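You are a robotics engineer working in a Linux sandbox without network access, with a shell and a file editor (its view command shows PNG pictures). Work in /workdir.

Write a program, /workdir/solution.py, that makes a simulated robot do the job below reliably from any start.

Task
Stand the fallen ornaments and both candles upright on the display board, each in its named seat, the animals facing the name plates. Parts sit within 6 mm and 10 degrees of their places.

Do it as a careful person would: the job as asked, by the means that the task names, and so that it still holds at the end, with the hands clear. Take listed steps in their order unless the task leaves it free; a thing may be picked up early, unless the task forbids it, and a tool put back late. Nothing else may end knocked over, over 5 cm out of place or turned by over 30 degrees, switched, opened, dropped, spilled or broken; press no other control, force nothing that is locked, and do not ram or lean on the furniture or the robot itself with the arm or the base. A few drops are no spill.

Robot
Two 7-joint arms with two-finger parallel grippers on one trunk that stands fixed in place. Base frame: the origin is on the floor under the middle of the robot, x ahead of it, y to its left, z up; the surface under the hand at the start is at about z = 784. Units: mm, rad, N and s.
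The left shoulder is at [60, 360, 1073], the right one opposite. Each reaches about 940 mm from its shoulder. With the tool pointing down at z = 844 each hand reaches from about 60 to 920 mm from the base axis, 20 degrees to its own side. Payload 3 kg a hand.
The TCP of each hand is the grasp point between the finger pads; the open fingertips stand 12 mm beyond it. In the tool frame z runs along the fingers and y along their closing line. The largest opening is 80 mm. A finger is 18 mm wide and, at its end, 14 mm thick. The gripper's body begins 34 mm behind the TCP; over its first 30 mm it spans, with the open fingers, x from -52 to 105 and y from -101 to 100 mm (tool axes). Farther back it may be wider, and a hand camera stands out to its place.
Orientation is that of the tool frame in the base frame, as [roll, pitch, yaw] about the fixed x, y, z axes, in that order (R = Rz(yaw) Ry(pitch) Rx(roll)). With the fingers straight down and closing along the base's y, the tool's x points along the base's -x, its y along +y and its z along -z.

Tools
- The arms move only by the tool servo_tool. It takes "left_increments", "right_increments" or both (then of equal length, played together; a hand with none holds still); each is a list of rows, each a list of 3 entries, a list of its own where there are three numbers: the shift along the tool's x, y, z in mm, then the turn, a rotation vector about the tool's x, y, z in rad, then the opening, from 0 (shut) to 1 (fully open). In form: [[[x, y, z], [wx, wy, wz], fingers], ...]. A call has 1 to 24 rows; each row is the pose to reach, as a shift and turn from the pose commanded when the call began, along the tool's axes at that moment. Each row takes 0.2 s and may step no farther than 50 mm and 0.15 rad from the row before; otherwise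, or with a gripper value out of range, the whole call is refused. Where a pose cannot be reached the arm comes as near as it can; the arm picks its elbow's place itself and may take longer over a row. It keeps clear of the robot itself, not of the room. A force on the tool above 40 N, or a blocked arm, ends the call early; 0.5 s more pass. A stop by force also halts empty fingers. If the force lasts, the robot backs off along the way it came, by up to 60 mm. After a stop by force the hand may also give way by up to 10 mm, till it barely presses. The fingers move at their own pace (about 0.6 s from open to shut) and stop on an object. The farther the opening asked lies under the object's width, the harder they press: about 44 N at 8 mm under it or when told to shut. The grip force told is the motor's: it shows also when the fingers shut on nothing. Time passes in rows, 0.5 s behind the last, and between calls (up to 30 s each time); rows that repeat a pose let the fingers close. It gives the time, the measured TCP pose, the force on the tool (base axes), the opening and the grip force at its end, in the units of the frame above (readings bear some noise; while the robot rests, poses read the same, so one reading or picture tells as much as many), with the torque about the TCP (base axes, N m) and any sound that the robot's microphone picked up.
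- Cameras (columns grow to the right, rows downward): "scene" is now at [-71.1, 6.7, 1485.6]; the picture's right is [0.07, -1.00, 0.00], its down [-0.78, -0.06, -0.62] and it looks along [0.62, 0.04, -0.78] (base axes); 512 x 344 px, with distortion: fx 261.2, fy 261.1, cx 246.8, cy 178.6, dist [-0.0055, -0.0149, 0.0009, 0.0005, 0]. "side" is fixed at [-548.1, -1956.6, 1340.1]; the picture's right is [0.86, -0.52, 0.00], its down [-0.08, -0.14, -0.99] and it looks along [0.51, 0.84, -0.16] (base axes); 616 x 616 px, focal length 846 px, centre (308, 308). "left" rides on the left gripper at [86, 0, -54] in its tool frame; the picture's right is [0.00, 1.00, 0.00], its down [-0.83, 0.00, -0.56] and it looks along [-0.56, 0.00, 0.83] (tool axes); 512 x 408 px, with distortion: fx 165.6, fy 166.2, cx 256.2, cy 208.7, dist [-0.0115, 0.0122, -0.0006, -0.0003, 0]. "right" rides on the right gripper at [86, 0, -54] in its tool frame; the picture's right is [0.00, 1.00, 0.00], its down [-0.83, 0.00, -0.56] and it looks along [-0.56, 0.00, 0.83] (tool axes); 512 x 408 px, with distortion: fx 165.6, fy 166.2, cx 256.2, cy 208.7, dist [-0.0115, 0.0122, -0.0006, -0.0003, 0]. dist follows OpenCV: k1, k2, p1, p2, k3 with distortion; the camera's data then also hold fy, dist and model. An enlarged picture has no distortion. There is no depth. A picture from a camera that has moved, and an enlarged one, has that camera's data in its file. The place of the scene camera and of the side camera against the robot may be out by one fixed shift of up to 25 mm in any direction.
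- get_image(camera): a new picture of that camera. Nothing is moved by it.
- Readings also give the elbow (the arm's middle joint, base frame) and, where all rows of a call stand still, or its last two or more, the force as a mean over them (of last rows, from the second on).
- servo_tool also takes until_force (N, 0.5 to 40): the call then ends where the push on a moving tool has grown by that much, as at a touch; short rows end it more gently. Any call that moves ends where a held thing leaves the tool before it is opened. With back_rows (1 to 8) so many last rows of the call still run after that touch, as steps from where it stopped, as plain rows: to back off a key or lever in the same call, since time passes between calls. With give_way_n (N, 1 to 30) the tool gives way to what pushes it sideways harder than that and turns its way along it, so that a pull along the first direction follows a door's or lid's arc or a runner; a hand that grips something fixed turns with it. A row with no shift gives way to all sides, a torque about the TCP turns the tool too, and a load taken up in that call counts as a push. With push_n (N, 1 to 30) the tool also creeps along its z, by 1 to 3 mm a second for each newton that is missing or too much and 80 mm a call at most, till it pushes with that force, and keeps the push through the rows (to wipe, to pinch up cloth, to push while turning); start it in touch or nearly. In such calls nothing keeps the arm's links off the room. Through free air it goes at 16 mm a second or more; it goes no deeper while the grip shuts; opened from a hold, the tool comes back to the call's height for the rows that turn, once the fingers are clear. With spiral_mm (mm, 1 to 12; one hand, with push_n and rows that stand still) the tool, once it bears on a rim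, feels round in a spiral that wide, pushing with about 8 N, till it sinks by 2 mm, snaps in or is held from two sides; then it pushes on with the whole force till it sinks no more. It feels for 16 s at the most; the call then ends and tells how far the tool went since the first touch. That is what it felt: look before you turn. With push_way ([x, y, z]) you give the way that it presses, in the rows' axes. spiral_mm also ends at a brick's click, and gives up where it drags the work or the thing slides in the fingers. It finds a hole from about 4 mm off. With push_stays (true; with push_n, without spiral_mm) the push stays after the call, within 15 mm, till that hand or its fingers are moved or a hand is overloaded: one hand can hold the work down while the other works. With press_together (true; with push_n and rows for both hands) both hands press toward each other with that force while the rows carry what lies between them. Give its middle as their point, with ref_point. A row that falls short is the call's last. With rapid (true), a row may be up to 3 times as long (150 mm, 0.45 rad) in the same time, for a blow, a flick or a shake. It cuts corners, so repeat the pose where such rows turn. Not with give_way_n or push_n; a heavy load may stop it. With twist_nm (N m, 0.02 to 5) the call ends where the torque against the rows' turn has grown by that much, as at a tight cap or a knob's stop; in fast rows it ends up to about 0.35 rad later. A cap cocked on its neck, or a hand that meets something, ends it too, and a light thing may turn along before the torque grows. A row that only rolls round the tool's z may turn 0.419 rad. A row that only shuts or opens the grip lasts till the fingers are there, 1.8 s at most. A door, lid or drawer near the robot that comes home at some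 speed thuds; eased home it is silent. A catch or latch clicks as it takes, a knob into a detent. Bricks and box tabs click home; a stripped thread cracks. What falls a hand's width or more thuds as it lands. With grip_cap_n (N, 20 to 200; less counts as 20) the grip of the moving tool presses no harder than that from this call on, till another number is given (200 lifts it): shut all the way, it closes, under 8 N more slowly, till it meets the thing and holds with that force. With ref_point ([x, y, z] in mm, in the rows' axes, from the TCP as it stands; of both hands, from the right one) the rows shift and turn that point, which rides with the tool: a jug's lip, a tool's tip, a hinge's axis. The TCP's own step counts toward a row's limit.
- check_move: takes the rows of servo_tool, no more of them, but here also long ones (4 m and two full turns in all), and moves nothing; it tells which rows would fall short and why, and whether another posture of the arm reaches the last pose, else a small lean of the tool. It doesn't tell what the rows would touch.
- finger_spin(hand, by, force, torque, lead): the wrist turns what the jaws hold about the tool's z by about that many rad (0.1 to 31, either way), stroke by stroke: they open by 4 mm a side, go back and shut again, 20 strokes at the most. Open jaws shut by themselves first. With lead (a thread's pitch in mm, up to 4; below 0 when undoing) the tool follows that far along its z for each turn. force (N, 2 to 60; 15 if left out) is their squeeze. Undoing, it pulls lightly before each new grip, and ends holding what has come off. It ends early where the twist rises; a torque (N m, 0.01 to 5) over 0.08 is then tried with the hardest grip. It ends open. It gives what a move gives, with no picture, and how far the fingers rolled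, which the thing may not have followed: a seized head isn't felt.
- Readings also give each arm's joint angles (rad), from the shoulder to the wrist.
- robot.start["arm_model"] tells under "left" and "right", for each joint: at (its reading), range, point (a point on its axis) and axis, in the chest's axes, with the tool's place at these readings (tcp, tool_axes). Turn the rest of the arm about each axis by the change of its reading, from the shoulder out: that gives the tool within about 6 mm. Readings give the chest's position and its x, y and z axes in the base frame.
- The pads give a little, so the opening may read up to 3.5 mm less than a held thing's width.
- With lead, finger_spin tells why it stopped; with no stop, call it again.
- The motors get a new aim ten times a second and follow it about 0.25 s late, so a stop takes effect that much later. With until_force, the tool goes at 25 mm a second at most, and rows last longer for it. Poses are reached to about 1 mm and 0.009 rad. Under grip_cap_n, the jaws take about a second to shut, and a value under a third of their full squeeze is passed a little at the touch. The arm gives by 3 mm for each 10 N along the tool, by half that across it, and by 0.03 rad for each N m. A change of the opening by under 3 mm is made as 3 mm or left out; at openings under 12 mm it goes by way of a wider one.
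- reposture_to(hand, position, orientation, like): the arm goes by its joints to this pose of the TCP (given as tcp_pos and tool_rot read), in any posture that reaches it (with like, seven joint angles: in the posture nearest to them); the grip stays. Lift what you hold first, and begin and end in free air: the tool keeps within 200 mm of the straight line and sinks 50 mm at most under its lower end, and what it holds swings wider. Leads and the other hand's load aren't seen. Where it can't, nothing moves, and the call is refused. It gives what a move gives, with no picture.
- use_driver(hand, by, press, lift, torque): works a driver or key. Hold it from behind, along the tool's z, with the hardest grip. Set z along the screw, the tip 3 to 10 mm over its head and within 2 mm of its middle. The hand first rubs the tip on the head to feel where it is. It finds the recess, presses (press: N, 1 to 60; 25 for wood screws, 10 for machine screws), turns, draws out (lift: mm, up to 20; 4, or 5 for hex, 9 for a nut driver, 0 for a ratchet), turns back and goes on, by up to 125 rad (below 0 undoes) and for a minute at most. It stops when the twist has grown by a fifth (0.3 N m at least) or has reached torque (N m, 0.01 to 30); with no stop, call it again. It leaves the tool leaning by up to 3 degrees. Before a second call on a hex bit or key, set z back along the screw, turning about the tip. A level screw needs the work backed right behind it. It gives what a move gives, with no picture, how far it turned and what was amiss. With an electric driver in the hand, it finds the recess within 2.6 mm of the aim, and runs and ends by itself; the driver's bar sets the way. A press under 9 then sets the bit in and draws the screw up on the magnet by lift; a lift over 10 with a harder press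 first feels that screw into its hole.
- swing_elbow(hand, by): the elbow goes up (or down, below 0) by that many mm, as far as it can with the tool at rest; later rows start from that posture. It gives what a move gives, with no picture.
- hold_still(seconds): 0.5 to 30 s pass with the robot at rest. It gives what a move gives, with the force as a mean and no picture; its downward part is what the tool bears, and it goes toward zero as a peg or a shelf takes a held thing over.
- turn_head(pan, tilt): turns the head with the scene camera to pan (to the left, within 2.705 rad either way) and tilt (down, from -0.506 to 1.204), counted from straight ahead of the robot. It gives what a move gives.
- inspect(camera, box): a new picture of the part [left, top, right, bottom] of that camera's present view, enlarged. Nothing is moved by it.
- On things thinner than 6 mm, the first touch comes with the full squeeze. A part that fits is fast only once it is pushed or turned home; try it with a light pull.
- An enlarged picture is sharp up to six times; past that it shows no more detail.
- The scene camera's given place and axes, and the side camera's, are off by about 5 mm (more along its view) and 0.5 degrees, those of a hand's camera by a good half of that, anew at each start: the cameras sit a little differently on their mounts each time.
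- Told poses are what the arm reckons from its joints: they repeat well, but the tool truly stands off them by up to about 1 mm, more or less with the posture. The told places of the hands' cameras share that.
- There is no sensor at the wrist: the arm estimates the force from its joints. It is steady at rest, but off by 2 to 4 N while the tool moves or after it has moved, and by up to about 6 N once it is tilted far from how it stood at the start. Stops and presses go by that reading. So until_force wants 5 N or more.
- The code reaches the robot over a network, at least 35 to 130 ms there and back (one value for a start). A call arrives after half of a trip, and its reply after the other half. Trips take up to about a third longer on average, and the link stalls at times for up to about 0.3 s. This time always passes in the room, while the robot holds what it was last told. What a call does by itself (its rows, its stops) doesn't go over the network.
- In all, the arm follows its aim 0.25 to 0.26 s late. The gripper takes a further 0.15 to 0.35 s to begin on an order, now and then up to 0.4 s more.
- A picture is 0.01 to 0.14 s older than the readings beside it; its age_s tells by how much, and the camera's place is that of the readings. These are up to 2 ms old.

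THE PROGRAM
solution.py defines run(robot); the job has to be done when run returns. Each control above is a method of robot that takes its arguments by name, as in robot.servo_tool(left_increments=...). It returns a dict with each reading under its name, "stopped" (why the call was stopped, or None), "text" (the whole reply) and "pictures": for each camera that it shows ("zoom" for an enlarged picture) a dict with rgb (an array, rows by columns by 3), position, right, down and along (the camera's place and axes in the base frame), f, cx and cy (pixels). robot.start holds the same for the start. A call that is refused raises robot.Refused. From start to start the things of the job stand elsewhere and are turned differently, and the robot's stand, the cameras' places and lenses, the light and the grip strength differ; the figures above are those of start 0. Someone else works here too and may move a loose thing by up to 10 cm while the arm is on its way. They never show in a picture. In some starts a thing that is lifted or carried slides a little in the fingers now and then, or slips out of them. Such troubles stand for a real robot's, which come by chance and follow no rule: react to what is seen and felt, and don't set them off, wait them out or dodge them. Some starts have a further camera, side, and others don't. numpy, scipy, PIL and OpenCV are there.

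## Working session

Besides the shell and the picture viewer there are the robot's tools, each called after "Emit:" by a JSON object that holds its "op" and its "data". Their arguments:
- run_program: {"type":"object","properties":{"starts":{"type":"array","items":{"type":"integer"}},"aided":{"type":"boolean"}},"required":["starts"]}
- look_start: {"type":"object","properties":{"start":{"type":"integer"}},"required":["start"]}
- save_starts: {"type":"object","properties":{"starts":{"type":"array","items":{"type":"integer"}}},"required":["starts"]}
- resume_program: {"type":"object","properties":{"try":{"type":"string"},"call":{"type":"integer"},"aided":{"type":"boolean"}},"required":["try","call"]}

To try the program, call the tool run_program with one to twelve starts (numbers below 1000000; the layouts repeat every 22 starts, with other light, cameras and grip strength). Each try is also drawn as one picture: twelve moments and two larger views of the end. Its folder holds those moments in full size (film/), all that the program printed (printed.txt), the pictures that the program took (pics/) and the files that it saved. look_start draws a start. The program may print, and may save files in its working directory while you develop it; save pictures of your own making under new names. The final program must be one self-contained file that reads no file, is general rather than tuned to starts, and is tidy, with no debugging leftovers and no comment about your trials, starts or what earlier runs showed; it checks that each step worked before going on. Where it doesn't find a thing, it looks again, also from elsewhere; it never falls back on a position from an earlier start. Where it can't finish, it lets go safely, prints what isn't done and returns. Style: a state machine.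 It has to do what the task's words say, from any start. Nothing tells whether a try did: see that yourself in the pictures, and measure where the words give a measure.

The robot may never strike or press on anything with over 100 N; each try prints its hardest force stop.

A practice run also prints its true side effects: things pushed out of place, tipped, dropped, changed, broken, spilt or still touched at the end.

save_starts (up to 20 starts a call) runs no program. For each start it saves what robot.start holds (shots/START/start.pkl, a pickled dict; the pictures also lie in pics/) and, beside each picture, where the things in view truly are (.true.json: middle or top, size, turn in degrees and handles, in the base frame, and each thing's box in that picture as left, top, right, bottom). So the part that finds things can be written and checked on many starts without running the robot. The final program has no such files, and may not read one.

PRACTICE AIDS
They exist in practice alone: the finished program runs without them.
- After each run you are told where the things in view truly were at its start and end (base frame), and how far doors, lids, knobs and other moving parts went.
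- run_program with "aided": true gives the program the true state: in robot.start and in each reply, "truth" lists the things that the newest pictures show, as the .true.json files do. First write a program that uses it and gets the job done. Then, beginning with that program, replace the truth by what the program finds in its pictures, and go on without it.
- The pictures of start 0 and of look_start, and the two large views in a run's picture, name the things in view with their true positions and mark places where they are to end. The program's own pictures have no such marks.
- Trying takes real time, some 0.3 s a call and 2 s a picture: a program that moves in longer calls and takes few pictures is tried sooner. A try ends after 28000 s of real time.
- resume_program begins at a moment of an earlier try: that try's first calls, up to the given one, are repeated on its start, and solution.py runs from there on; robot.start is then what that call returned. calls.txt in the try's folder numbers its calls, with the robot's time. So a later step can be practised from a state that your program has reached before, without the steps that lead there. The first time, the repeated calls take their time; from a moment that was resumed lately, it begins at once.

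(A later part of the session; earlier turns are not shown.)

```bash
cd /workdir && cat src/80_skills.py src/90_job.py
```

```text
# ------------------------------------------------------------------ handling

RIM_HEIGHT = 4.7
RIM_SEARCH = ((0, 0), (0, 0), (2.5, 0), (-2.5, 0), (0, 2), (0, -2), (0, 0))


def grip(hand, thing, grasp, frame):
    """Shuts the fingers on the thing at this pose, and checks by their opening that they hold it as meant."""
    width = hand.shut()
    least = 0.55 * min(thing.shape.least_width, grasp.width) if grasp.rough else grasp.width - 9
    if not least < width < min(grasp.width + 6, grasp.opening - 3):
        raise Trouble(f"the {hand.name} hand met {width:.0f} mm in place of the {thing.name}'s {grasp.width:.0f} mm")
    off = apply(inverse(frame @ grasp.tool), hand.tool[:3, 3]) * (1, 0, 1)
    hand.load, hand.grasp = thing, Grasp(grasp.tool @ pose(None, off), grasp.width)


def close_in(hand, thing, goal):
    if hand.line(backed(goal, 45), 10, PULL_N) or hand.feel(goal) > 4:
        raise Trouble(f"the {hand.name} hand met something on its way to the {thing.name}")


def pick_up(thing, reach, views):
    """Grips the thing. Returns False, without touching it, if a last look calls for another plan."""
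    hand, grasp, shape = reach.hand, reach.grasp, thing.shape
    cell = hand.cell
    hand.other.park()
    hand.open(grasp.opening)
    reach.enter()
    views.insert(0, zoom_on(cell.cameras[hand.name], shape, thing.pose))
    locate(cell, thing, views)
    place = nearest(shape.variants(thing.pose), reach.place)
    goal = place @ grasp.tool
    if departs(goal, reach.goal, 8, 8) or clearance(pick_obstacles(cell, thing), approaches(goal[None]), grasp.opening)[0] < 0:
        return False
    thing.failed_grips.append(goal)
    close_in(hand, thing, goal)
    grip(hand, thing, grasp, place)
    thing.failed_grips.pop()
    thing.made_way = thing.seat is not None
    thing.pose, thing.seat, thing.picked_at = None, None, place
    thing.picks[reach.purpose] += 1
    return True


def measure_load(hand, helper):
    """Sees how the held thing sits in the fingers, with the hand's own camera and one that looks from the side."""
    shape = hand.load.shape
    views = [zoom_on(camera, shape, hand.load_pose) for camera in (helper, hand.cell.cameras[hand.name])]
    squared = shape.folds > 1 and not shape.leafy and hand.width < hand.grasp.width + 1.5
    frame = fit_held(shape, hand.load_pose, backed(hand.tool, -PAD_MIDDLE), views, hand.cell.screens(), squared)
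    hand.grasp = Grasp(inverse(frame) @ hand.tool, hand.grasp.width)
    return views


def has_sagged(hand):
    """Looks whether a pot has turned in the fingers under its own weight, which swings its flowers far."""
    before = hand.grasp
    if hand.load.shape.leafy:
        measure_load(hand, hand.cell.cameras["scene"])
    return departs(hand.grasp.tool, before.tool, 12, 8)


def hand_over(gives):
    """Passes the held thing to the other hand. Returns False if it has moved in the fingers too far for this plan."""
    giver, taker, grasp = gives.hand, gives.takes.hand, gives.takes.grasp
    thing, planned = giver.load, giver.grasp
    giver.travel(gives.joints[-1], gives.goal)
    if has_sagged(giver):
        return False
    taker.open(grasp.opening)
    gives.takes.enter()
    measure_load(giver, giver.cell.cameras[taker.name])
    goal = giver.load_pose @ grasp.tool
    if departs(giver.grasp.tool, planned.tool, 12, 15) or passing_gap(giver.grasp, grasp, inverse(giver.tool) @ goal) < 1:
        return False
    close_in(taker, thing, goal)
    grip(taker, thing, grasp, giver.load_pose)
    let_go(giver)
    taker.check({"stopped": None})
    return True


def let_go(hand):
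    """Opens the fingers and draws the hand back along them."""
    opening = hand.grasp.opening
    hand.load = hand.grasp = None
    hand.open(opening)
    hand.line(backed(hand.tool, APPROACH), 6, PULL_N)


def post_watch(holder, goal):
    """Brings the other hand's camera to watch a setting down; if there is no room, the head's has to do."""
    reach = plan_watch(holder, goal)
    if reach:
        reach.hand.open(OPENING)
        reach.enter()
    return holder.cell.cameras[reach.hand.name if reach else "scene"]


def lower(hand, goal):
    """Feels down to the goal and a little beyond. Returns how far above it the held thing came to bear."""
    hand.settle(shifted(goal, Z * (POCKET_DEPTH + 4)))
    hand.feel(shifted(goal, -Z * 7), 2)
    return hand.tool[2, 3] - goal[2, 3]


def set_down(reach):
    """Sets the held thing on the reach's place and returns the views of it there.

    Returns None, still holding it, if it or the board has moved too far for this plan.
    """
    hand, thing, place, seat = reach.hand, reach.hand.load, reach.place, reach.seat
    cell = hand.cell
    hand.other.park()
    reach.enter()
    watcher = post_watch(hand, reach.goal)
    if not board_stays(cell, overview(cell)):
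        return None
    for attempt, aside in enumerate(RIM_SEARCH):
        for height in (HOVER, 16, 13)[bool(attempt):]:
            if hand.line(shifted(place @ hand.grasp.tool, Z * height), 6, PULL_N):
                raise Trouble(f"the {thing.name} met something on its way down")
            believed = hand.load_pose
            measure_load(hand, watcher)
            goal = place @ hand.grasp.tool
            if departs(goal, reach.goal, 15, 15) or clearance(cell.obstacles(hand), descents(goal[None]), hand.grasp.opening)[0] < 0:
                return None
            if height < HOVER and not departs(believed, hand.load_pose, 1.2, 2):
                break
        height = lower(hand, shifted(goal, (*aside, 0)))
        measure_load(hand, watcher)
        if not seat or (height < RIM_HEIGHT and (sits_in(cell, seat, hand.load_pose) or attempt == len(RIM_SEARCH) - 1)):
            thing.pose = hand.load_pose
            let_go(hand)
            return [zoom_on(camera, thing.shape, thing.pose) for camera in (watcher, cell.cameras[hand.name])]
        hand.line(shifted(hand.tool, Z * 8), 4, PULL_N)
    raise Trouble(f"the {thing.name} does not go into its seat")


def shift_aside(hand):
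    """Lifts the gripped thing a little and lays it down farther from the others."""
    thing, start = hand.load, hand.tool
    reach = plan_shifting(hand, thing, hand.grasp, thing.picked_at)
    if reach:
        shift = (reach.place - thing.picked_at)[:3, 3]
        hand.line(shifted(start, Z * 12 + shift * (0.5, 0, 0)), 4, PULL_N)
        hand.line(shifted(start, Z * 12 + shift), 5, PULL_N)
        hand.feel(shifted(hand.tool, Z * (start[2, 3] - hand.tool[2, 3])), 2)
    thing.pose = shifted(thing.picked_at, (hand.tool - start)[:3, 3] * (1, 1, 0))
    let_go(hand)


def sits_in(cell, seat, frame):
    """Whether a thing at this pose stands in the seat: in place, facing the right way, with no foot on the rim."""
    off = inverse(nearest(seat.poses(cell.board), frame)) @ frame
    feet = apply(off, border(np.zeros(3), seat.half - 4, seat.round)[0])
    return not departs(off, np.eye(4), 5, 180 if seat.round else 8) and is_upright(off) and feet[:, 2].max() < RIM_HEIGHT


def check_seat(cell, thing, views):
    """Measures whether the thing stands in a free seat of its name, and notes that seat."""
    shape, screens, thing.seat = thing.shape, cell.screens(thing), None
    for seat in cell.free_seats(thing) if is_upright(thing.pose) else ():
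        off = (seat.poses(cell.board)[0] - thing.pose)[:3, 3]
        if np.linalg.norm(off) < 12:
            free = fit(shape, thing.pose, views, SEATED_PLAY, screens)
            flush = fit(shape, shifted(levelled(thing.pose), Z * off[2]), views, FLUSH_PLAY, screens)
            on_rim = mean_agreement(shape, free, views, screens) > mean_agreement(shape, flush, views, screens) + 0.05
            thing.pose = free if on_rim else flush
            thing.seat = seat if sits_in(cell, seat, thing.pose) else None
    return thing.seat is not None


# --------------------------------------------------------- the state machine

MOST_TROUBLES, MOST_PICKS, MOST_REPLANS = 60, 18, 4
LAY_AFTER, ABANDON_AFTER = 4, 8       # troubles with one load
WAYS_TO_SEAT, LAY, CLEAR, SHIFT = ("seat", "stand", "pass"), ("lay",), ("clear",), ("shift",)


class Job:
    """Each state is a method that does one step, checks it and returns the next state."""

    def __init__(self, robot):
        self.cell = Cell(robot)
        self.aligned = False
        self.thing = self.purposes = self.views = self.reach = None
        self.replans = self.troubles = self.load_troubles = 0

    @property
    def holder(self):
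        return next((hand for hand in self.cell.hands.values() if hand.load), None)

    def run(self):
        state = self.align
        while state:
            try:
                state = state()
            except Trouble as trouble:
                print(f"{state.__name__}: {trouble}")
                self.troubles += 1
                self.load_troubles += 1
                if self.thing:
                    self.thing.setbacks += 1
                state = self.recover if self.troubles < MOST_TROUBLES else self.finish

    def align(self):
        align_cameras(self.cell)
        self.aligned = True
        return self.survey

    def survey(self):
        self.thing = None
        survey(self.cell)
        return self.choose

    def hindering(self, things, due):
        """Those of the things that leave too little room for the work on the due ones, the worst first."""
        def room(thing):
            if thing.shape.leafy:
                return ball_gaps(thing.balls[None], self.cell.room_wanted(due))[0] / AMPLE_POT_ROOM
            return ball_gaps(thing.balls[None], self.cell.room_wanted(due, 110, 70))[0] / FINGER_ROOM

        return sorted((thing for thing in things if thing not in due and room(thing) < 1), key=room)

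    def agenda(self):
        """What to try next, the best first: things, each with the purposes to pick it up for.

        A round says how often a thing may have been moved for a purpose that does not end in its seat.
        A thing that has left its seat to make way goes back when the others are done.
        """
        able = [thing for thing in sorted(self.cell.placed(), key=lambda thing: thing.setbacks // 4)
                if thing.setbacks < MOST_SETBACKS and thing.picks.total() < MOST_PICKS]
        small, pots = ([thing for thing in able if thing.shape.leafy == leafy and not thing.seat] for leafy in (False, True))
        due = [thing for thing in small if not thing.made_way] or small
        crowding_pots = [pot for pot in pots if any(ball_gaps(thing.balls[None], pot.balls)[0] < POT_ROOM for thing in due)]
        rounds = ((crowding_pots, SHIFT, 1), (due, WAYS_TO_SEAT, 2), (self.hindering(pots, due), SHIFT, 3),
                  (due, LAY, 1), (due, SHIFT, 1), (due, CLEAR, 1), (self.hindering(able, due), CLEAR, 2),
                  (due, WAYS_TO_SEAT, 5), (due, LAY, 5), (due, SHIFT, 3), (due, CLEAR, 3),
                  (small, WAYS_TO_SEAT, 5), (pots, WAYS_TO_SEAT, 5), (pots, SHIFT, 3), (pots, LAY, 5), (pots, CLEAR, 4))
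        tries = [(thing, tuple(one for one in purposes if one in ("seat", "pass") or thing.picks[one] < most))
                 for things, purposes, most in rounds for thing in things]
        return [(thing, purposes) for thing, purposes in dict.fromkeys(tries) if purposes]

    def choose(self):
        looks = {}
        for self.thing, self.purposes in self.agenda():
            self.views = looks[self.thing] = looks.get(self.thing) or examine(self.cell, self.thing)
            if not self.thing.seat and check_seat(self.cell, self.thing, self.views):
                return self.survey
            self.reach, self.replans = plan_pick(self.cell, self.thing, self.purposes), 0
            if self.reach:
                return self.pick
        lost = [thing for thing in self.cell.things if thing.pose is None and thing.setbacks < MOST_SETBACKS]
        return self.survey if lost else self.finish

    def count_replan(self):
        self.replans += 1
        if self.replans > MOST_REPLANS:
            self.replans = 0
            raise Trouble(f"no plan for the {self.thing.name} holds")

    def pick(self):
        if not pick_up(self.thing, self.reach, self.views):
            self.count_replan()
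            self.reach = plan_pick(self.cell, self.thing, self.purposes)
            return self.pick if self.reach else self.choose
        self.purposes, self.load_troubles = (self.reach.purpose,), 0
        return self.shift if self.reach.purpose == "shift" else self.lift

    def shift(self):
        shift_aside(self.holder)
        return self.recover

    def lift(self):
        self.holder.withdraw()
        has_sagged(self.holder)
        return self.route

    def route(self):
        """Plans where the held thing goes next, as it now sits in the fingers."""
        hand, thing = self.holder, self.thing
        suited = [purpose for purpose in ("seat", *self.purposes, *WAYS_TO_SEAT)
                  if purpose != "shift" and np.isfinite(purpose_cost(thing.shape, hand.grasp, purpose))]
        only_lay = self.purposes == CLEAR or self.load_troubles >= LAY_AFTER
        for purpose in LAY if only_lay else dict.fromkeys((*suited, "seat", "lay")):
            self.reach = plan_onward(hand, thing, hand.grasp, purpose, thing.picked_at)
            if self.reach:
                return self.pass_on if purpose == "pass" else self.place
        return self.abandon

    def pass_on(self):
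        if hand_over(self.reach):
            self.purposes = ("stand",)
        else:
            self.count_replan()
        self.holder.other.park()
        return self.route

    def place(self):
        self.views = set_down(self.reach)
        if self.views:
            return self.verify
        self.count_replan()
        self.holder.other.park()
        return self.lift

    def verify(self):
        cell, thing = self.cell, self.thing
        locate(cell, thing, self.views)
        if self.reach.seat:
            if not check_seat(cell, thing, self.views):
                raise Trouble(f"the {thing.name} does not stand in its seat")
            print(f"the {thing.name} stands in its seat")
        return self.survey

    def abandon(self):
        """Lowers the held thing straight down until it bears on something, and lets go."""
        hand = self.holder
        hand.feel(shifted(hand.tool, Z * (TABLE_HEIGHT - 5 - self.thing.shape.lowest(hand.load_pose))))
        self.thing.pose = hand.load_pose
        let_go(hand)
        raise Trouble(f"there was no way on for the {self.thing.name}")

    def recover(self):
        """Frees the hands, and goes on with what one of them holds or else with a new look round."""
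        for hand in self.cell.hands.values():
            if hand.lost_load:
                hand.load = hand.grasp = None
            if not hand.load and hand.fingers == 0:
                hand.open(max(hand.width + 12, 30))
        for hand in sorted(self.cell.hands.values(), key=lambda hand: hand.load is not None) if self.cell.board is not None else ():
            hand.withdraw()
        if not self.holder:
            return self.survey if self.aligned else self.align
        self.holder.other.park()
        return self.lift if self.load_troubles < ABANDON_AFTER else self.abandon

    def finish(self):
        """Lets go, takes the hands clear and tells what is not done."""
        steps = [self.abandon] * bool(self.holder)
        steps += [self.cell.park_hands, *(hand.park for hand in self.cell.hands.values())] * self.aligned
        for step in steps:
            try:
                step()
            except Trouble as trouble:
                print(f"finish: {trouble}")
        undone = [thing.name for thing in self.cell.things if not thing.seat]
        print("Not done: " + ", ".join(undone) if undone else "All things stand in their seats.")


def run(robot):
    Job(robot).run()
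```

```bash
cd /workdir && cp -r src /tmp/src_bak_038 && tools/build.sh && awk '{ if (length($0)>135) print FILENAME": "FNR": "length($0) }' solution.py; python3 - <<'EOF'
import ast,collections,re
s=open('/workdir/solution.py').read(); t=ast.parse(s)
words=collections.Counter(re.findall(r'[A-Za-z_]\w*',s))
defs=[n.name for n in ast.walk(t) if isinstance(n,(ast.FunctionDef,ast.ClassDef))]+[x.id for n in t.body if isinstance(n,ast.Assign) for y in n.targets for x in ast.walk(y) if isinstance(x,ast.Name)]
print('unused:',[d for d in defs if words[d]<2])
print([w for w in ('truth','open(','pickle','debug','TODO','start ','sleep') if w in s])
EOF
grep -n "open(\|start " solution.py | head -20
```

```text
2657 /workdir/solution.py
solution.py: 1388: 136
solution.py: 1981: 139
solution.py: 2132: 140
unused: []
['open(', 'start ']
141:        start = (eye @ self.axes - self.offset).reshape(self.half.shape)
144:        middle, spread = -start / way, (self.half + grow) / np.abs(way)
689:        start = cell.robot.start
760:        joints = start + (goal - start) * mix + self.random.normal(0, spread, (count, 7))
918:    def open(self, opening):
1423:    The poses start with their anchors on one sight line.
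1523:        start = flat_on_pads(believed, pads) if shape.leafy else believed
2331:    hand.open(grasp.opening)
2374:    taker.open(grasp.opening)
2391:    hand.open(opening)
2399:        reach.hand.open(OPENING)
2446:    thing, start = hand.load, hand.tool
2635:                hand.open(max(hand.width + 12, 30))
```

```bash
cd /workdir && PYTHONPATH=tools python3 - <<'EOF'
from sub import *
sub('src/54_finder.py','''    return [slipped(believed, pads, swings[peak[0]], *steps[peak[1:]]) for peak in peaks[np.argsort(-scores[tuple(peaks.T)])[:count]]]
''','''    peaks = peaks[np.argsort(-scores[tuple(peaks.T)])[:count]]
    return [slipped(believed, pads, swings[peak[0]], *steps[peak[1:]]) for peak in peaks]
''') if False else None
EOF
sed -n '1388p;1981p;2132p' solution.py
```

```text
    chance = cv2.GaussianBlur(cv2.resize(view.tint(shape.sign), None, fx=0.25, fy=0.25, interpolation=cv2.INTER_AREA), (0, 0), size / 4)
        frames = [fit_resting(shape, shifted(thing.pose, toward_head * depth), views[:1], screens, WIDE_SEARCH) for depth in (18, 36, -18)]
    costs += crowding(clearance(obstacles, np.concatenate([ways, shifted(halfway @ grasp.tool, Z * 12)[:, None]], 1), grasp.opening), 1, 10)
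```

```bash
cd /workdir && PYTHONPATH=tools python3 - <<'EOF'
from sub import *
sub('src/54_finder.py','''    chance = cv2.GaussianBlur(cv2.resize(view.tint(shape.sign), None, fx=0.25, fy=0.25, interpolation=cv2.INTER_AREA), (0, 0), size / 4)
''','''    chance = cv2.resize(view.tint(shape.sign), None, fx=0.25, fy=0.25, interpolation=cv2.INTER_AREA)
    chance = cv2.GaussianBlur(chance, (0, 0), size / 4)
''')
sub('src/66_search.py','''        frames = [fit_resting(shape, shifted(thing.pose, toward_head * depth), views[:1], screens, WIDE_SEARCH) for depth in (18, 36, -18)]
''','''        frames = [fit_resting(shape, shifted(thing.pose, toward_head * depth), views[:1], screens, WIDE_SEARCH)
                  for depth in (18, 36, -18)]
''')
sub('src/70_plans.py','''    costs += crowding(clearance(obstacles, np.concatenate([ways, shifted(halfway @ grasp.tool, Z * 12)[:, None]], 1), grasp.opening), 1, 10)
''','''    passed = np.concatenate([ways, shifted(halfway @ grasp.tool, Z * 12)[:, None]], 1)
    costs += crowding(clearance(obstacles, passed, grasp.opening), 1, 10)
''')
EOF
tools/build.sh && cp solution.py /tmp/solution_038.py
```

```text
2660 /workdir/solution.py
```

Emit:
{"op": "run_program", "data": {"starts": [200,201,202,203,204,205,206,207,208,209,210,211]}}

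```text
start 200: the program ran to its end; ended at 1160 s after 704 calls; force stops 0; side effects: none; picture: runs/038_start200/film.png
truly, at the start (base frame, mm): room spray bottle middle [681.0, 213.0, 806.0], turned -84.0 degrees; toy panda middle [680.0, 98.0, 807.0], turned -1.0 degrees; toy rhino middle [681.0, -20.0, 809.0], turned -171.0 degrees; gold candle middle [822.0, 230.0, 809.0], turned -84.0 degrees; gold candle middle [816.0, 81.0, 815.0], turned -113.0 degrees; toy lion middle [678.0, 325.0, 803.0], turned 6.0 degrees; toy tiger middle [851.0, -22.0, 801.0], turned 164.0 degrees; artificial flower pot middle [763.0, -225.0, 877.0], turned -104.0 degrees; lighter trigger middle [472.0, 893.0, 794.0], slid to -0.0 (shut 0.0, open 7.0); candle snuffer middle [537.0, 708.0, 802.0], turned -88.0 degrees; gas lighter middle [475.0, 862.0, 794.0], turned -90.0 degrees; display board middle [518.0, 65.0, 792.0], turned -90.0 degrees; top desk drawer middle [389.0, 816.0, 647.0], slid to 0.0 (shut 0.0, open 360.0)
truly, at the end (base frame, mm): room spray bottle middle [529.0, 354.0, 849.0], turned 0.0 degrees; toy panda middle [516.0, 272.0, 823.0], turned 180.0 degrees; toy rhino middle [516.0, 188.0, 823.0], turned 180.0 degrees; gold candle middle [529.0, 23.0, 826.0], turned -115.0 degrees; gold candle middle [530.0, 106.0, 826.0], turned 79.0 degrees; toy lion middle [522.0, -58.0, 826.0], turned 180.0 degrees; toy tiger middle [521.0, -134.0, 825.0], turned -180.0 degrees; artificial flower pot middle [489.0, -183.0, 958.0], turned 179.0 degrees
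truly, parts that move: lighter trigger slides from 0 (shut) to 7 (open) mm: -0 at the start, -0 to -0 on the way, -0 at the end; top desk drawer slides from 0 (shut) to 360 (open) mm: 0 at the start, 0 to 0 on the way, 0 at the end; small spray bottle trigger turns from 0 (shut) to 20 (open) degrees: -0 at the start, -0 to -0 on the way, -0 at the end; air freshener lid turns from 0 (shut) to 92 (open) degrees: -0 at the start, -0 to -0 on the way, -0 at the end; air freshener switch slides from 0 (shut) to 14 (open) mm: 0 at the start, 0 to 0 on the way, 0 at the end; socket switch turns from -6 (shut) to 6 (open) degrees: -6 at the start, -6 to -6 on the way, -6 at the end; spray button slides from 0 (shut) to 2 (open) mm: -0 at the start, -0 to -0 on the way, -0 at the end
the panda stands in its seat
the lion stands in its seat
the spray stands in its seat
the candle stands in its seat
pick: the left hand met something on its way to the candle
the candle stands in its seat
the rhino stands in its seat
the tiger stands in its seat
the pot stands in its seat
All things stand in their seats.

start 201: the program ran to its end; ended at 1036 s after 630 calls; force stops 0; side effects: none; picture: runs/038_start201/film.png
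truly, at the start (base frame, mm): room spray bottle middle [679.0, 190.0, 806.0], turned -85.0 degrees; toy panda middle [677.0, 75.0, 807.0], turned -2.0 degrees; toy rhino middle [677.0, -43.0, 809.0], turned -171.0 degrees; gold candle middle [833.0, 207.0, 809.0], turned -86.0 degrees; gold candle middle [809.0, 63.0, 815.0], turned -107.0 degrees; toy lion middle [677.0, 302.0, 803.0], turned 6.0 degrees; toy tiger middle [852.0, -47.0, 801.0], turned 165.0 degrees; artificial flower pot middle [763.0, -225.0, 877.0], turned -104.0 degrees; candle snuffer middle [537.0, 708.0, 802.0], turned -88.0 degrees; gas lighter middle [475.0, 862.0, 794.0], turned -90.0 degrees
truly, at the end (base frame, mm): room spray bottle middle [530.0, 354.0, 849.0], turned -1.0 degrees; toy panda middle [515.0, 271.0, 823.0], turned 180.0 degrees; toy rhino middle [516.0, 188.0, 823.0], turned 180.0 degrees; gold candle middle [529.0, 23.0, 826.0], turned -85.0 degrees; gold candle middle [528.0, 106.0, 826.0], turned -117.0 degrees; toy lion middle [523.0, -58.0, 826.0], turned -180.0 degrees; toy tiger middle [521.0, -135.0, 825.0], turned -180.0 degrees; artificial flower pot middle [489.0, -181.0, 958.0], turned 179.0 degrees
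truly, parts that move: air freshener lid turns from 0 (shut) to 92 (open) degrees: -0 at the start, -0 to -0 on the way, -0 at the end; socket switch turns from -6 (shut) to 6 (open) degrees: -6 at the start, -6 to -6 on the way, -6 at the end; air freshener switch slides from 0 (shut) to 14 (open) mm: 0 at the start, 0 to 0 on the way, 0 at the end; small spray bottle trigger turns from 0 (shut) to 20 (open) degrees: -0 at the start, -0 to -0 on the way, -0 at the end; air freshener lid catch slides from 0 (shut) to 4 (open) mm: -0 at the start, -0 to -0 on the way, -0 at the end; spray button slides from 0 (shut) to 2 (open) mm: -0 at the start, -0 to -0 on the way, -0 at the end
pass_on: the panda slipped out of the right hand
the panda stands in its seat
the rhino stands in its seat
the lion stands in its seat
pick: the spray is not where it was
the spray stands in its seat
the candle stands in its seat
the tiger stands in its seat
the candle stands in its seat
the pot stands in its seat
All things stand in their seats.

start 202: the program ran to its end; ended at 1010 s after 652 calls; force stops 0; side effects: none; picture: runs/038_start202/film.png
truly, at the start (base frame, mm): room spray bottle middle [675.0, 187.0, 806.0], turned -84.0 degrees; toy panda middle [675.0, 72.0, 807.0], turned -1.0 degrees; toy rhino middle [677.0, -45.0, 809.0], turned -170.0 degrees; gold candle middle [823.0, 206.0, 809.0], turned -110.0 degrees; gold candle middle [830.0, 116.0, 815.0], turned -69.0 degrees; toy lion middle [671.0, 299.0, 803.0], turned 7.0 degrees; toy tiger middle [862.0, -24.0, 801.0], turned 156.0 degrees; artificial flower pot middle [763.0, -225.0, 877.0], turned -104.0 degrees; display board middle [518.0, 65.0, 792.0], turned -90.0 degrees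; lighter trigger middle [472.0, 893.0, 794.0], slid to -0.0 (shut 0.0, open 7.0); candle snuffer middle [537.0, 708.0, 802.0], turned -88.0 degrees; gas lighter middle [475.0, 862.0, 794.0], turned -90.0 degrees
truly, at the end (base frame, mm): room spray bottle middle [529.0, 353.0, 849.0], turned 0.0 degrees; toy panda middle [514.0, 272.0, 823.0], turned -180.0 degrees; toy rhino middle [516.0, 188.0, 823.0], turned -180.0 degrees; gold candle middle [529.0, 22.0, 826.0], turned -144.0 degrees; gold candle middle [529.0, 106.0, 826.0], turned -80.0 degrees; toy lion middle [522.0, -59.0, 826.0], turned 180.0 degrees; toy tiger middle [521.0, -135.0, 825.0], turned 180.0 degrees; artificial flower pot middle [489.0, -182.0, 958.0], turned 180.0 degrees
truly, parts that move: lighter trigger slides from 0 (shut) to 7 (open) mm: -0 at the start, -0 to -0 on the way, -0 at the end; air freshener lid catch slides from 0 (shut) to 4 (open) mm: -0 at the start, -0 to -0 on the way, -0 at the end; air freshener lid turns from 0 (shut) to 92 (open) degrees: -0 at the start, -0 to -0 on the way, -0 at the end; small spray bottle trigger turns from 0 (shut) to 20 (open) degrees: -0 at the start, -0 to -0 on the way, -0 at the end; spray button slides from 0 (shut) to 2 (open) mm: -0 at the start, -0 to -0 on the way, -0 at the end; socket switch turns from -6 (shut) to 6 (open) degrees: -6 at the start, -6 to -6 on the way, -6 at the end
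the panda stands in its seat
the lion stands in its seat
the spray stands in its seat
the candle stands in its seat
the candle stands in its seat
the rhino stands in its seat
the tiger stands in its seat
the pot stands in its seat
All things stand in their seats.

start 203: the program ran to its end; ended at 1010 s after 628 calls; force stops 0; side effects: none; picture: runs/038_start203/film.png
truly, at the start (base frame, mm): room spray bottle middle [677.0, 185.0, 806.0], turned -84.0 degrees; toy panda middle [677.0, 70.0, 807.0], turned -1.0 degrees; toy rhino middle [678.0, -48.0, 809.0], turned -171.0 degrees; gold candle middle [841.0, 238.0, 809.0], turned -116.0 degrees; gold candle middle [798.0, 65.0, 815.0], turned -94.0 degrees; toy lion middle [674.0, 297.0, 803.0], turned 6.0 degrees; toy tiger middle [869.0, -29.0, 801.0], turned 165.0 degrees; artificial flower pot middle [763.0, -225.0, 877.0], turned -104.0 degrees; display board middle [518.0, 65.0, 792.0], turned -90.0 degrees; flat tray middle [676.0, 124.0, 788.0], turned -89.0 degrees; lighter trigger middle [472.0, 893.0, 794.0], slid to -0.0 (shut 0.0, open 7.0); socket switch middle [941.0, 53.0, 854.0], turned to -6.0 degrees (shut -6.0, open 6.0); candle snuffer middle [537.0, 708.0, 802.0], turned -88.0 degrees; gas lighter middle [475.0, 862.0, 794.0], turned -90.0 degrees
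truly, at the end (base frame, mm): room spray bottle middle [530.0, 353.0, 849.0], turned -90.0 degrees; toy panda middle [515.0, 272.0, 823.0], turned -180.0 degrees; toy rhino middle [517.0, 189.0, 823.0], turned -180.0 degrees; gold candle middle [530.0, 22.0, 826.0], turned 5.0 degrees; gold candle middle [529.0, 106.0, 826.0], turned -84.0 degrees; toy lion middle [523.0, -58.0, 826.0], turned 180.0 degrees; toy tiger middle [520.0, -135.0, 825.0], turned -180.0 degrees; artificial flower pot middle [489.0, -182.0, 958.0], turned 180.0 degrees
truly, parts that move: lighter trigger slides from 0 (shut) to 7 (open) mm: -0 at the start, -0 to -0 on the way, -0 at the end; socket switch turns from -6 (shut) to 6 (open) degrees: -6 at the start, -6 to -6 on the way, -6 at the end; small spray bottle trigger turns from 0 (shut) to 20 (open) degrees: -0 at the start, -0 to -0 on the way, -0 at the end; air freshener lid turns from 0 (shut) to 92 (open) degrees: -0 at the start, -0 to -0 on the way, -0 at the end; air freshener lid catch slides from 0 (shut) to 4 (open) mm: -0 at the start, -0 to -0 on the way, -0 at the end
the panda stands in its seat
the lion stands in its seat
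the spray stands in its seat
the candle stands in its seat
the candle stands in its seat
the rhino stands in its seat
the tiger stands in its seat
the pot stands in its seat
All things stand in their seats.

start 204: the program ran to its end; ended at 1195 s after 722 calls; force stops 0; side effects: none; picture: runs/038_start204/film.png
truly, at the start (base frame, mm): room spray bottle middle [674.0, 191.0, 806.0], turned -85.0 degrees; toy panda middle [672.0, 75.0, 807.0], turned -2.0 degrees; toy rhino middle [671.0, -42.0, 809.0], turned -172.0 degrees; gold candle middle [824.0, 162.0, 809.0], turned -88.0 degrees; gold candle middle [812.0, 79.0, 815.0], turned -52.0 degrees; toy lion middle [672.0, 303.0, 803.0], turned 6.0 degrees; toy tiger middle [855.0, -24.0, 801.0], turned 174.0 degrees; artificial flower pot middle [763.0, -225.0, 877.0], turned -104.0 degrees; display board middle [518.0, 65.0, 792.0], turned -90.0 degrees; lighter trigger middle [472.0, 893.0, 794.0], slid to -0.0 (shut 0.0, open 7.0); candle snuffer middle [537.0, 709.0, 802.0], turned -88.0 degrees; gas lighter middle [475.0, 863.0, 794.0], turned -90.0 degrees; flat tray middle [672.0, 130.0, 788.0], turned -90.0 degrees; top desk drawer middle [389.0, 816.0, 647.0], slid to 0.0 (shut 0.0, open 360.0)
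truly, at the end (base frame, mm): room spray bottle middle [528.0, 354.0, 849.0], turned 0.0 degrees; toy panda middle [516.0, 272.0, 823.0], turned 179.0 degrees; toy rhino middle [517.0, 189.0, 823.0], turned 180.0 degrees; gold candle middle [528.0, 22.0, 826.0], turned -84.0 degrees; gold candle middle [527.0, 106.0, 826.0], turned -43.0 degrees; toy lion middle [522.0, -59.0, 826.0], turned 179.0 degrees; toy tiger middle [520.0, -135.0, 825.0], turned -179.0 degrees; artificial flower pot middle [490.0, -182.0, 958.0], turned 180.0 degrees
truly, parts that move: lighter trigger slides from 0 (shut) to 7 (open) mm: -0 at the start, -0 to -0 on the way, -0 at the end; top desk drawer slides from 0 (shut) to 360 (open) mm: 0 at the start, 0 to 0 on the way, 0 at the end; air freshener lid catch slides from 0 (shut) to 4 (open) mm: -0 at the start, -0 to -0 on the way, -0 at the end; air freshener lid turns from 0 (shut) to 92 (open) degrees: -0 at the start, -0 to -0 on the way, -0 at the end; socket switch turns from -6 (shut) to 6 (open) degrees: -6 at the start, -6 to -6 on the way, -6 at the end; spray button slides from 0 (shut) to 2 (open) mm: -0 at the start, -0 to -0 on the way, -0 at the end
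place: the panda slipped out of the left hand
the panda stands in its seat
the lion stands in its seat
the spray stands in its seat
the candle stands in its seat
pass_on: the candle slipped out of the left hand
the candle stands in its seat
the rhino stands in its seat
the tiger stands in its seat
the pot stands in its seat
All things stand in their seats.

start 205: the program ran to its end; ended at 1065 s after 668 calls; force stops 1, the hardest at 40 N; side effects: none; picture: runs/038_start205/film.png
truly, at the start (base frame, mm): room spray bottle middle [678.0, 211.0, 806.0], turned -84.0 degrees; toy panda middle [678.0, 95.0, 807.0], turned -1.0 degrees; toy rhino middle [680.0, -22.0, 809.0], turned -170.0 degrees; gold candle middle [812.0, 201.0, 809.0], turned -95.0 degrees; gold candle middle [821.0, 89.0, 815.0], turned -62.0 degrees; toy lion middle [674.0, 322.0, 803.0], turned 7.0 degrees; toy tiger middle [855.0, -26.0, 801.0], turned 148.0 degrees; artificial flower pot middle [763.0, -225.0, 877.0], turned -104.0 degrees; lighter trigger middle [472.0, 893.0, 794.0], slid to -0.0 (shut 0.0, open 7.0); candle snuffer middle [537.0, 708.0, 802.0], turned -88.0 degrees; display board middle [518.0, 65.0, 792.0], turned -90.0 degrees; gas lighter middle [475.0, 862.0, 794.0], turned -90.0 degrees
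truly, at the end (base frame, mm): room spray bottle middle [529.0, 354.0, 849.0], turned 0.0 degrees; toy panda middle [515.0, 271.0, 823.0], turned -180.0 degrees; toy rhino middle [514.0, 192.0, 823.0], turned 179.0 degrees; gold candle middle [529.0, 24.0, 826.0], turned -54.0 degrees; gold candle middle [529.0, 106.0, 826.0], turned -52.0 degrees; toy lion middle [521.0, -58.0, 826.0], turned -180.0 degrees; toy tiger middle [520.0, -134.0, 825.0], turned -180.0 degrees; artificial flower pot middle [487.0, -183.0, 958.0], turned -180.0 degrees
truly, parts that move: lighter trigger slides from 0 (shut) to 7 (open) mm: -0 at the start, -0 to -0 on the way, -0 at the end; air freshener lid turns from 0 (shut) to 92 (open) degrees: -0 at the start, -0 to -0 on the way, -0 at the end; socket switch turns from -6 (shut) to 6 (open) degrees: -6 at the start, -6 to -6 on the way, -6 at the end; small spray bottle trigger turns from 0 (shut) to 20 (open) degrees: -0 at the start, -0 to -0 on the way, -0 at the end
the panda stands in its seat
place: stopped in row 5 (left hand): the held thing left the tool; the commanded pose is now the measured one
recover: the rhino slipped out of the left hand
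the lion stands in its seat
the spray stands in its seat
the candle stands in its seat
the candle stands in its seat
the tiger stands in its seat
lift: the pot slipped out of the left hand
lift: the pot slipped out of the left hand
the pot stands in its seat
All things stand in their seats.

start 206: the program ran to its end; ended at 1008 s after 630 calls; force stops 0; side effects: none; picture: runs/038_start206/film.png
truly, at the start (base frame, mm): room spray bottle middle [673.0, 205.0, 806.0], turned -86.0 degrees; toy panda middle [670.0, 90.0, 807.0], turned -3.0 degrees; toy rhino middle [668.0, -28.0, 809.0], turned -172.0 degrees; gold candle middle [800.0, 203.0, 809.0], turned -98.0 degrees; gold candle middle [798.0, 73.0, 815.0], turned -65.0 degrees; toy lion middle [672.0, 317.0, 803.0], turned 5.0 degrees; toy tiger middle [870.0, -36.0, 801.0], turned 157.0 degrees; artificial flower pot middle [763.0, -225.0, 877.0], turned -104.0 degrees; display board middle [518.0, 65.0, 792.0], turned -90.0 degrees; lighter trigger middle [472.0, 893.0, 794.0], slid to -0.0 (shut 0.0, open 7.0); candle snuffer middle [537.0, 708.0, 802.0], turned -88.0 degrees; gas lighter middle [475.0, 862.0, 794.0], turned -90.0 degrees
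truly, at the end (base frame, mm): room spray bottle middle [529.0, 353.0, 849.0], turned 0.0 degrees; toy panda middle [514.0, 271.0, 823.0], turned 180.0 degrees; toy rhino middle [517.0, 188.0, 823.0], turned -180.0 degrees; gold candle middle [529.0, 24.0, 826.0], turned -54.0 degrees; gold candle middle [529.0, 106.0, 826.0], turned -75.0 degrees; toy lion middle [522.0, -58.0, 826.0], turned -180.0 degrees; toy tiger middle [521.0, -134.0, 825.0], turned 180.0 degrees; artificial flower pot middle [489.0, -182.0, 958.0], turned 180.0 degrees
truly, parts that move: lighter trigger slides from 0 (shut) to 7 (open) mm: -0 at the start, -0 to -0 on the way, -0 at the end; air freshener lid turns from 0 (shut) to 92 (open) degrees: -0 at the start, -0 to -0 on the way, -0 at the end; spray button slides from 0 (shut) to 2 (open) mm: -0 at the start, -0 to -0 on the way, -0 at the end; socket switch turns from -6 (shut) to 6 (open) degrees: -6 at the start, -6 to -6 on the way, -6 at the end; small spray bottle trigger turns from 0 (shut) to 20 (open) degrees: -0 at the start, -0 to -0 on the way, -0 at the end; air freshener lid catch slides from 0 (shut) to 4 (open) mm: -0 at the start, -0 to -0 on the way, -0 at the end
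the panda stands in its seat
the rhino stands in its seat
the lion stands in its seat
the spray stands in its seat
the candle stands in its seat
the candle stands in its seat
the tiger stands in its seat
the pot stands in its seat
All things stand in their seats.

start 207: the program ran to its end; ended at 1037 s after 661 calls; force stops 0; side effects: none; picture: runs/038_start207/film.png
truly, at the start (base frame, mm): room spray bottle middle [674.0, 191.0, 806.0], turned -85.0 degrees; toy panda middle [672.0, 75.0, 807.0], turned -2.0 degrees; toy rhino middle [671.0, -42.0, 809.0], turned -172.0 degrees; gold candle middle [816.0, 171.0, 809.0], turned -53.0 degrees; gold candle middle [815.0, 79.0, 815.0], turned -92.0 degrees; toy lion middle [672.0, 302.0, 803.0], turned 6.0 degrees; toy tiger middle [851.0, -45.0, 801.0], turned 159.0 degrees; artificial flower pot middle [763.0, -225.0, 877.0], turned -104.0 degrees; lighter trigger middle [472.0, 893.0, 794.0], slid to -0.0 (shut 0.0, open 7.0); candle snuffer middle [537.0, 708.0, 802.0], turned -88.0 degrees; gas lighter middle [475.0, 862.0, 794.0], turned -90.0 degrees
truly, at the end (base frame, mm): room spray bottle middle [523.0, 354.0, 849.0], turned 0.0 degrees; toy panda middle [511.0, 271.0, 823.0], turned 180.0 degrees; toy rhino middle [513.0, 188.0, 823.0], turned -180.0 degrees; gold candle middle [528.0, 23.0, 826.0], turned 31.0 degrees; gold candle middle [525.0, 106.0, 826.0], turned -112.0 degrees; toy lion middle [521.0, -58.0, 826.0], turned 180.0 degrees; toy tiger middle [519.0, -136.0, 825.0], turned -179.0 degrees; artificial flower pot middle [488.0, -183.0, 958.0], turned 180.0 degrees
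truly, parts that move: lighter trigger slides from 0 (shut) to 7 (open) mm: -0 at the start, -0 to -0 on the way, -0 at the end; small spray bottle trigger turns from 0 (shut) to 20 (open) degrees: -0 at the start, -0 to -0 on the way, -0 at the end; air freshener lid turns from 0 (shut) to 92 (open) degrees: -0 at the start, -0 to -0 on the way, -0 at the end; socket switch turns from -6 (shut) to 6 (open) degrees: -6 at the start, -6 to -6 on the way, -6 at the end; air freshener lid catch slides from 0 (shut) to 4 (open) mm: -0 at the start, -0 to -0 on the way, -0 at the end; spray button slides from 0 (shut) to 2 (open) mm: -0 at the start, -0 to -0 on the way, -0 at the end
the panda stands in its seat
the rhino stands in its seat
the lion stands in its seat
place: the spray met something on its way down
place: the spray met something on its way down
place: the spray met something on its way down
place: the spray met something on its way down
place: the spray met something on its way down
place: the spray met something on its way down
place: the spray met something on its way down
place: the spray met something on its way down
abandon: there was no way on for the spray
the candle stands in its seat
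the candle stands in its seat
the tiger stands in its seat
the spray stands in its seat
the pot stands in its seat
All things stand in their seats.

start 208: the program ran to its end; ended at 1143 s after 726 calls; force stops 0; side effects: none; picture: runs/038_start208/film.png
truly, at the start (base frame, mm): room spray bottle middle [674.0, 212.0, 806.0], turned -86.0 degrees; toy panda middle [670.0, 97.0, 807.0], turned -3.0 degrees; toy rhino middle [668.0, -20.0, 809.0], turned -172.0 degrees; gold candle middle [834.0, 201.0, 809.0], turned -110.0 degrees; gold candle middle [820.0, 112.0, 815.0], turned -51.0 degrees; toy lion middle [673.0, 324.0, 803.0], turned 5.0 degrees; toy tiger middle [863.0, -28.0, 801.0], turned 175.0 degrees; artificial flower pot middle [763.0, -225.0, 877.0], turned -104.0 degrees; display board middle [518.0, 65.0, 792.0], turned -90.0 degrees; lighter trigger middle [472.0, 893.0, 794.0], slid to -0.0 (shut 0.0, open 7.0); candle snuffer middle [537.0, 708.0, 802.0], turned -88.0 degrees; gas lighter middle [475.0, 862.0, 794.0], turned -90.0 degrees; flat tray middle [671.0, 151.0, 788.0], turned -91.0 degrees
truly, at the end (base frame, mm): room spray bottle middle [529.0, 353.0, 849.0], turned 0.0 degrees; toy panda middle [516.0, 272.0, 823.0], turned -180.0 degrees; toy rhino middle [517.0, 189.0, 823.0], turned 180.0 degrees; gold candle middle [529.0, 22.0, 826.0], turned -54.0 degrees; gold candle middle [529.0, 106.0, 826.0], turned -61.0 degrees; toy lion middle [522.0, -59.0, 826.0], turned -180.0 degrees; toy tiger middle [520.0, -134.0, 825.0], turned -180.0 degrees; artificial flower pot middle [488.0, -182.0, 958.0], turned 180.0 degrees
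truly, parts that move: lighter trigger slides from 0 (shut) to 7 (open) mm: -0 at the start, -0 to -0 on the way, -0 at the end; air freshener lid turns from 0 (shut) to 92 (open) degrees: -0 at the start, -0 to -0 on the way, -0 at the end; socket switch turns from -6 (shut) to 6 (open) degrees: -6 at the start, -6 to -6 on the way, -6 at the end; small spray bottle trigger turns from 0 (shut) to 20 (open) degrees: -0 at the start, -0 to -0 on the way, -0 at the end
pass_on: the panda slipped out of the right hand
pick: the right hand met 35 mm in place of the panda's 51 mm
the panda stands in its seat
the rhino stands in its seat
pass_on: the lion slipped out of the left hand
place: the lion slipped out of the right hand
the lion stands in its seat
the spray stands in its seat
the candle stands in its seat
the candle stands in its seat
the tiger stands in its seat
the pot stands in its seat
All things stand in their seats.

start 209: the program ran to its end; ended at 1531 s after 930 calls; force stops 0; side effects: none; picture: runs/038_start209/film.png
truly, at the start (base frame, mm): room spray bottle middle [674.0, 191.0, 806.0], turned -85.0 degrees; toy panda middle [672.0, 75.0, 807.0], turned -2.0 degrees; toy rhino middle [671.0, -42.0, 809.0], turned -172.0 degrees; gold candle middle [802.0, 240.0, 809.0], turned -54.0 degrees; gold candle middle [813.0, 67.0, 815.0], turned -100.0 degrees; toy lion middle [672.0, 303.0, 803.0], turned 6.0 degrees; toy tiger middle [860.0, -46.0, 801.0], turned 169.0 degrees; artificial flower pot middle [763.0, -225.0, 877.0], turned -104.0 degrees; lighter trigger middle [472.0, 893.0, 794.0], slid to -0.0 (shut 0.0, open 7.0); candle snuffer middle [537.0, 709.0, 802.0], turned -88.0 degrees; gas lighter middle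 [475.0, 863.0, 794.0], turned -90.0 degrees; display board middle [518.0, 65.0, 792.0], turned -90.0 degrees; top desk drawer middle [389.0, 816.0, 647.0], slid to 0.0 (shut 0.0, open 360.0)
truly, at the end (base frame, mm): room spray bottle middle [530.0, 355.0, 849.0], turned -180.0 degrees; toy panda middle [514.0, 272.0, 823.0], turned -180.0 degrees; toy rhino middle [517.0, 189.0, 823.0], turned -180.0 degrees; gold candle middle [530.0, 23.0, 826.0], turned -54.0 degrees; gold candle middle [528.0, 107.0, 826.0], turned -111.0 degrees; toy lion middle [522.0, -57.0, 826.0], turned 180.0 degrees; toy tiger middle [521.0, -134.0, 825.0], turned -180.0 degrees; artificial flower pot middle [489.0, -184.0, 958.0], turned 180.0 degrees
truly, parts that move: lighter trigger slides from 0 (shut) to 7 (open) mm: -0 at the start, -0 to -0 on the way, -0 at the end; top desk drawer slides from 0 (shut) to 360 (open) mm: 0 at the start, 0 to 0 on the way, 0 at the end; air freshener lid turns from 0 (shut) to 92 (open) degrees: -0 at the start, -0 to -0 on the way, -0 at the end; socket switch turns from -6 (shut) to 6 (open) degrees: -6 at the start, -6 to -6 on the way, -6 at the end; spray button slides from 0 (shut) to 2 (open) mm: -0 at the start, -0 to -0 on the way, -0 at the end
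place: the panda slipped out of the left hand
the rhino stands in its seat
the lion stands in its seat
the spray stands in its seat
the candle stands in its seat
the candle stands in its seat
lift: the tiger slipped out of the right hand
the tiger stands in its seat
the panda stands in its seat
the spray stands in its seat
the pot stands in its seat
All things stand in their seats.

start 210: the program ran to its end; ended at 1689 s after 1063 calls; force stops 0; side effects: none; picture: runs/038_start210/film.png
truly, at the start (base frame, mm): room spray bottle middle [674.0, 41.0, 806.0], turned -85.0 degrees; toy panda middle [672.0, -75.0, 807.0], turned -2.0 degrees; toy rhino middle [671.0, -192.0, 809.0], turned -172.0 degrees; gold candle middle [813.0, 5.0, 809.0], turned -55.0 degrees; gold candle middle [792.0, -79.0, 815.0], turned -85.0 degrees; toy lion middle [672.0, 153.0, 803.0], turned 6.0 degrees; toy tiger middle [863.0, -180.0, 801.0], turned 155.0 degrees; artificial flower pot middle [763.0, -375.0, 877.0], turned -104.0 degrees; display board middle [518.0, -85.0, 792.0], turned -90.0 degrees; air freshener lid catch middle [867.0, 165.0, 992.0], slid to -0.0 (shut 0.0, open 4.0); flat tray middle [672.0, -20.0, 788.0], turned -90.0 degrees; spray button middle [885.0, 165.0, 996.0], slid to -0.0 (shut 0.0, open 2.0)
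truly, at the end (base frame, mm): room spray bottle middle [529.0, 204.0, 849.0], turned 0.0 degrees; toy panda middle [515.0, 121.0, 823.0], turned -180.0 degrees; toy rhino middle [516.0, 39.0, 823.0], turned -180.0 degrees; gold candle middle [530.0, -45.0, 826.0], turned -85.0 degrees; gold candle middle [529.0, -127.0, 826.0], turned -74.0 degrees; toy lion middle [522.0, -207.0, 826.0], turned -180.0 degrees; toy tiger middle [521.0, -284.0, 825.0], turned -179.0 degrees; artificial flower pot middle [489.0, -331.0, 958.0], turned 179.0 degrees; candle snuffer middle [537.0, 559.0, 802.0], turned -88.0 degrees
truly, parts that move: air freshener lid catch slides from 0 (shut) to 4 (open) mm: -0 at the start, -0 to -0 on the way, -0 at the end; spray button slides from 0 (shut) to 2 (open) mm: -0 at the start, -0 to -0 on the way, -0 at the end; air freshener lid turns from 0 (shut) to 92 (open) degrees: -0 at the start, -0 to -0 on the way, -0 at the end; socket switch turns from -6 (shut) to 6 (open) degrees: -6 at the start, -6 to -6 on the way, -6 at the end; air freshener switch slides from 0 (shut) to 14 (open) mm: 0 at the start, 0 to 0 on the way, 0 at the end; air freshener press arm slides from 0 (shut) to 4 (open) mm: -0 at the start, -0 to -0 on the way, -0 at the end
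choose: the panda is not where it was
choose: the panda is not where it was
choose: the panda is not where it was
choose: the panda is not where it was
the lion stands in its seat
the spray stands in its seat
the candle stands in its seat
the candle stands in its seat
the rhino stands in its seat
the tiger stands in its seat
choose: the panda is not where it was
choose: the panda is not where it was
choose: the panda is not where it was
choose: the panda is not where it was
the panda stands in its seat
the spray stands in its seat
the pot stands in its seat
All things stand in their seats.

start 211: the program ran to its end; ended at 1171 s after 734 calls; force stops 0; side effects: none; picture: runs/038_start211/film.png
truly, at the start (base frame, mm): room spray bottle middle [676.0, 73.0, 806.0], turned -84.0 degrees; toy panda middle [676.0, -42.0, 807.0], turned -1.0 degrees; toy rhino middle [677.0, -159.0, 809.0], turned -171.0 degrees; gold candle middle [825.0, 90.0, 809.0], turned -53.0 degrees; gold candle middle [797.0, -65.0, 815.0], turned -86.0 degrees; toy lion middle [673.0, 185.0, 803.0], turned 6.0 degrees; toy tiger middle [852.0, -157.0, 801.0], turned 168.0 degrees; artificial flower pot middle [763.0, -375.0, 877.0], turned -104.0 degrees; display board middle [518.0, -85.0, 792.0], turned -90.0 degrees; flat tray middle [675.0, 12.0, 788.0], turned -89.0 degrees; air freshener lid catch middle [889.0, 217.0, 992.0], slid to -0.0 (shut 0.0, open 4.0)
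truly, at the end (base frame, mm): room spray bottle middle [529.0, 206.0, 849.0], turned 0.0 degrees; toy panda middle [515.0, 121.0, 823.0], turned 180.0 degrees; toy rhino middle [517.0, 38.0, 823.0], turned 180.0 degrees; gold candle middle [529.0, -127.0, 826.0], turned -54.0 degrees; gold candle middle [529.0, -45.0, 826.0], turned -86.0 degrees; toy lion middle [522.0, -207.0, 826.0], turned -180.0 degrees; toy tiger middle [521.0, -284.0, 825.0], turned 180.0 degrees; artificial flower pot middle [490.0, -332.0, 958.0], turned 179.0 degrees; candle snuffer middle [537.0, 558.0, 802.0], turned -88.0 degrees
truly, parts that move: air freshener lid catch slides from 0 (shut) to 4 (open) mm: -0 at the start, -0 to -0 on the way, -0 at the end; air freshener lid turns from 0 (shut) to 92 (open) degrees: -0 at the start, -0 to -0 on the way, -0 at the end; socket switch turns from -6 (shut) to 6 (open) degrees: -6 at the start, -6 to -6 on the way, -6 at the end; spray button slides from 0 (shut) to 2 (open) mm: -0 at the start, -0 to -0 on the way, -0 at the end; air freshener switch slides from 0 (shut) to 14 (open) mm: 0 at the start, 0 to 0 on the way, 0 at the end
the panda stands in its seat
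the rhino stands in its seat
the lion stands in its seat
the spray stands in its seat
the candle stands in its seat
the candle stands in its seat
the tiger stands in its seat
pass_on: no clear way for the left hand
recover: no clear way for the left hand
the pot stands in its seat
All things stand in their seats.
```

```bash
cd /workdir && cmp solution.py /tmp/solution_038.py && echo same && ls runs/038_start207 && ls runs/038_start207/film && ls runs/038_start207/pics | wc -l && python3 -c "
from PIL import Image
import glob
for f in sorted(glob.glob('runs/038_start207/film/*'))[-3:]+['runs/038_start207/film.png']: print(f,Image.open(f).size)"; ls tools; df -h /workdir | tail -1
```

```text
same
calls.txt
film
film.png
pics
printed.txt
solution.py
00_0s.png
01_35s.png
02_70s.png
03_108s.png
04_170s.png
05_238s.png
06_365s.png
07_506s.png
08_658s.png
09_769s.png
10_900s.png
11_1037s.png
400
runs/038_start207/film/09_769s.png (640, 400)
runs/038_start207/film/10_900s.png (640, 400)
runs/038_start207/film/11_1037s.png (640, 400)
runs/038_start207/film.png (1280, 1000)
ba.py
brief.sh
build.sh
cam.py
carve.py
fitlib.py
flowers.npy
grid.py
lg
mont.py
ph.sh
poses0.pkl
poses1.pkl
recal.pkl
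rests.py
run.sh
runold.sh
shapes0.py
shapes1.pkl
sub.py
summ.py
t1.py
/dev/vda        252G  9.9G   72G  13% /
```

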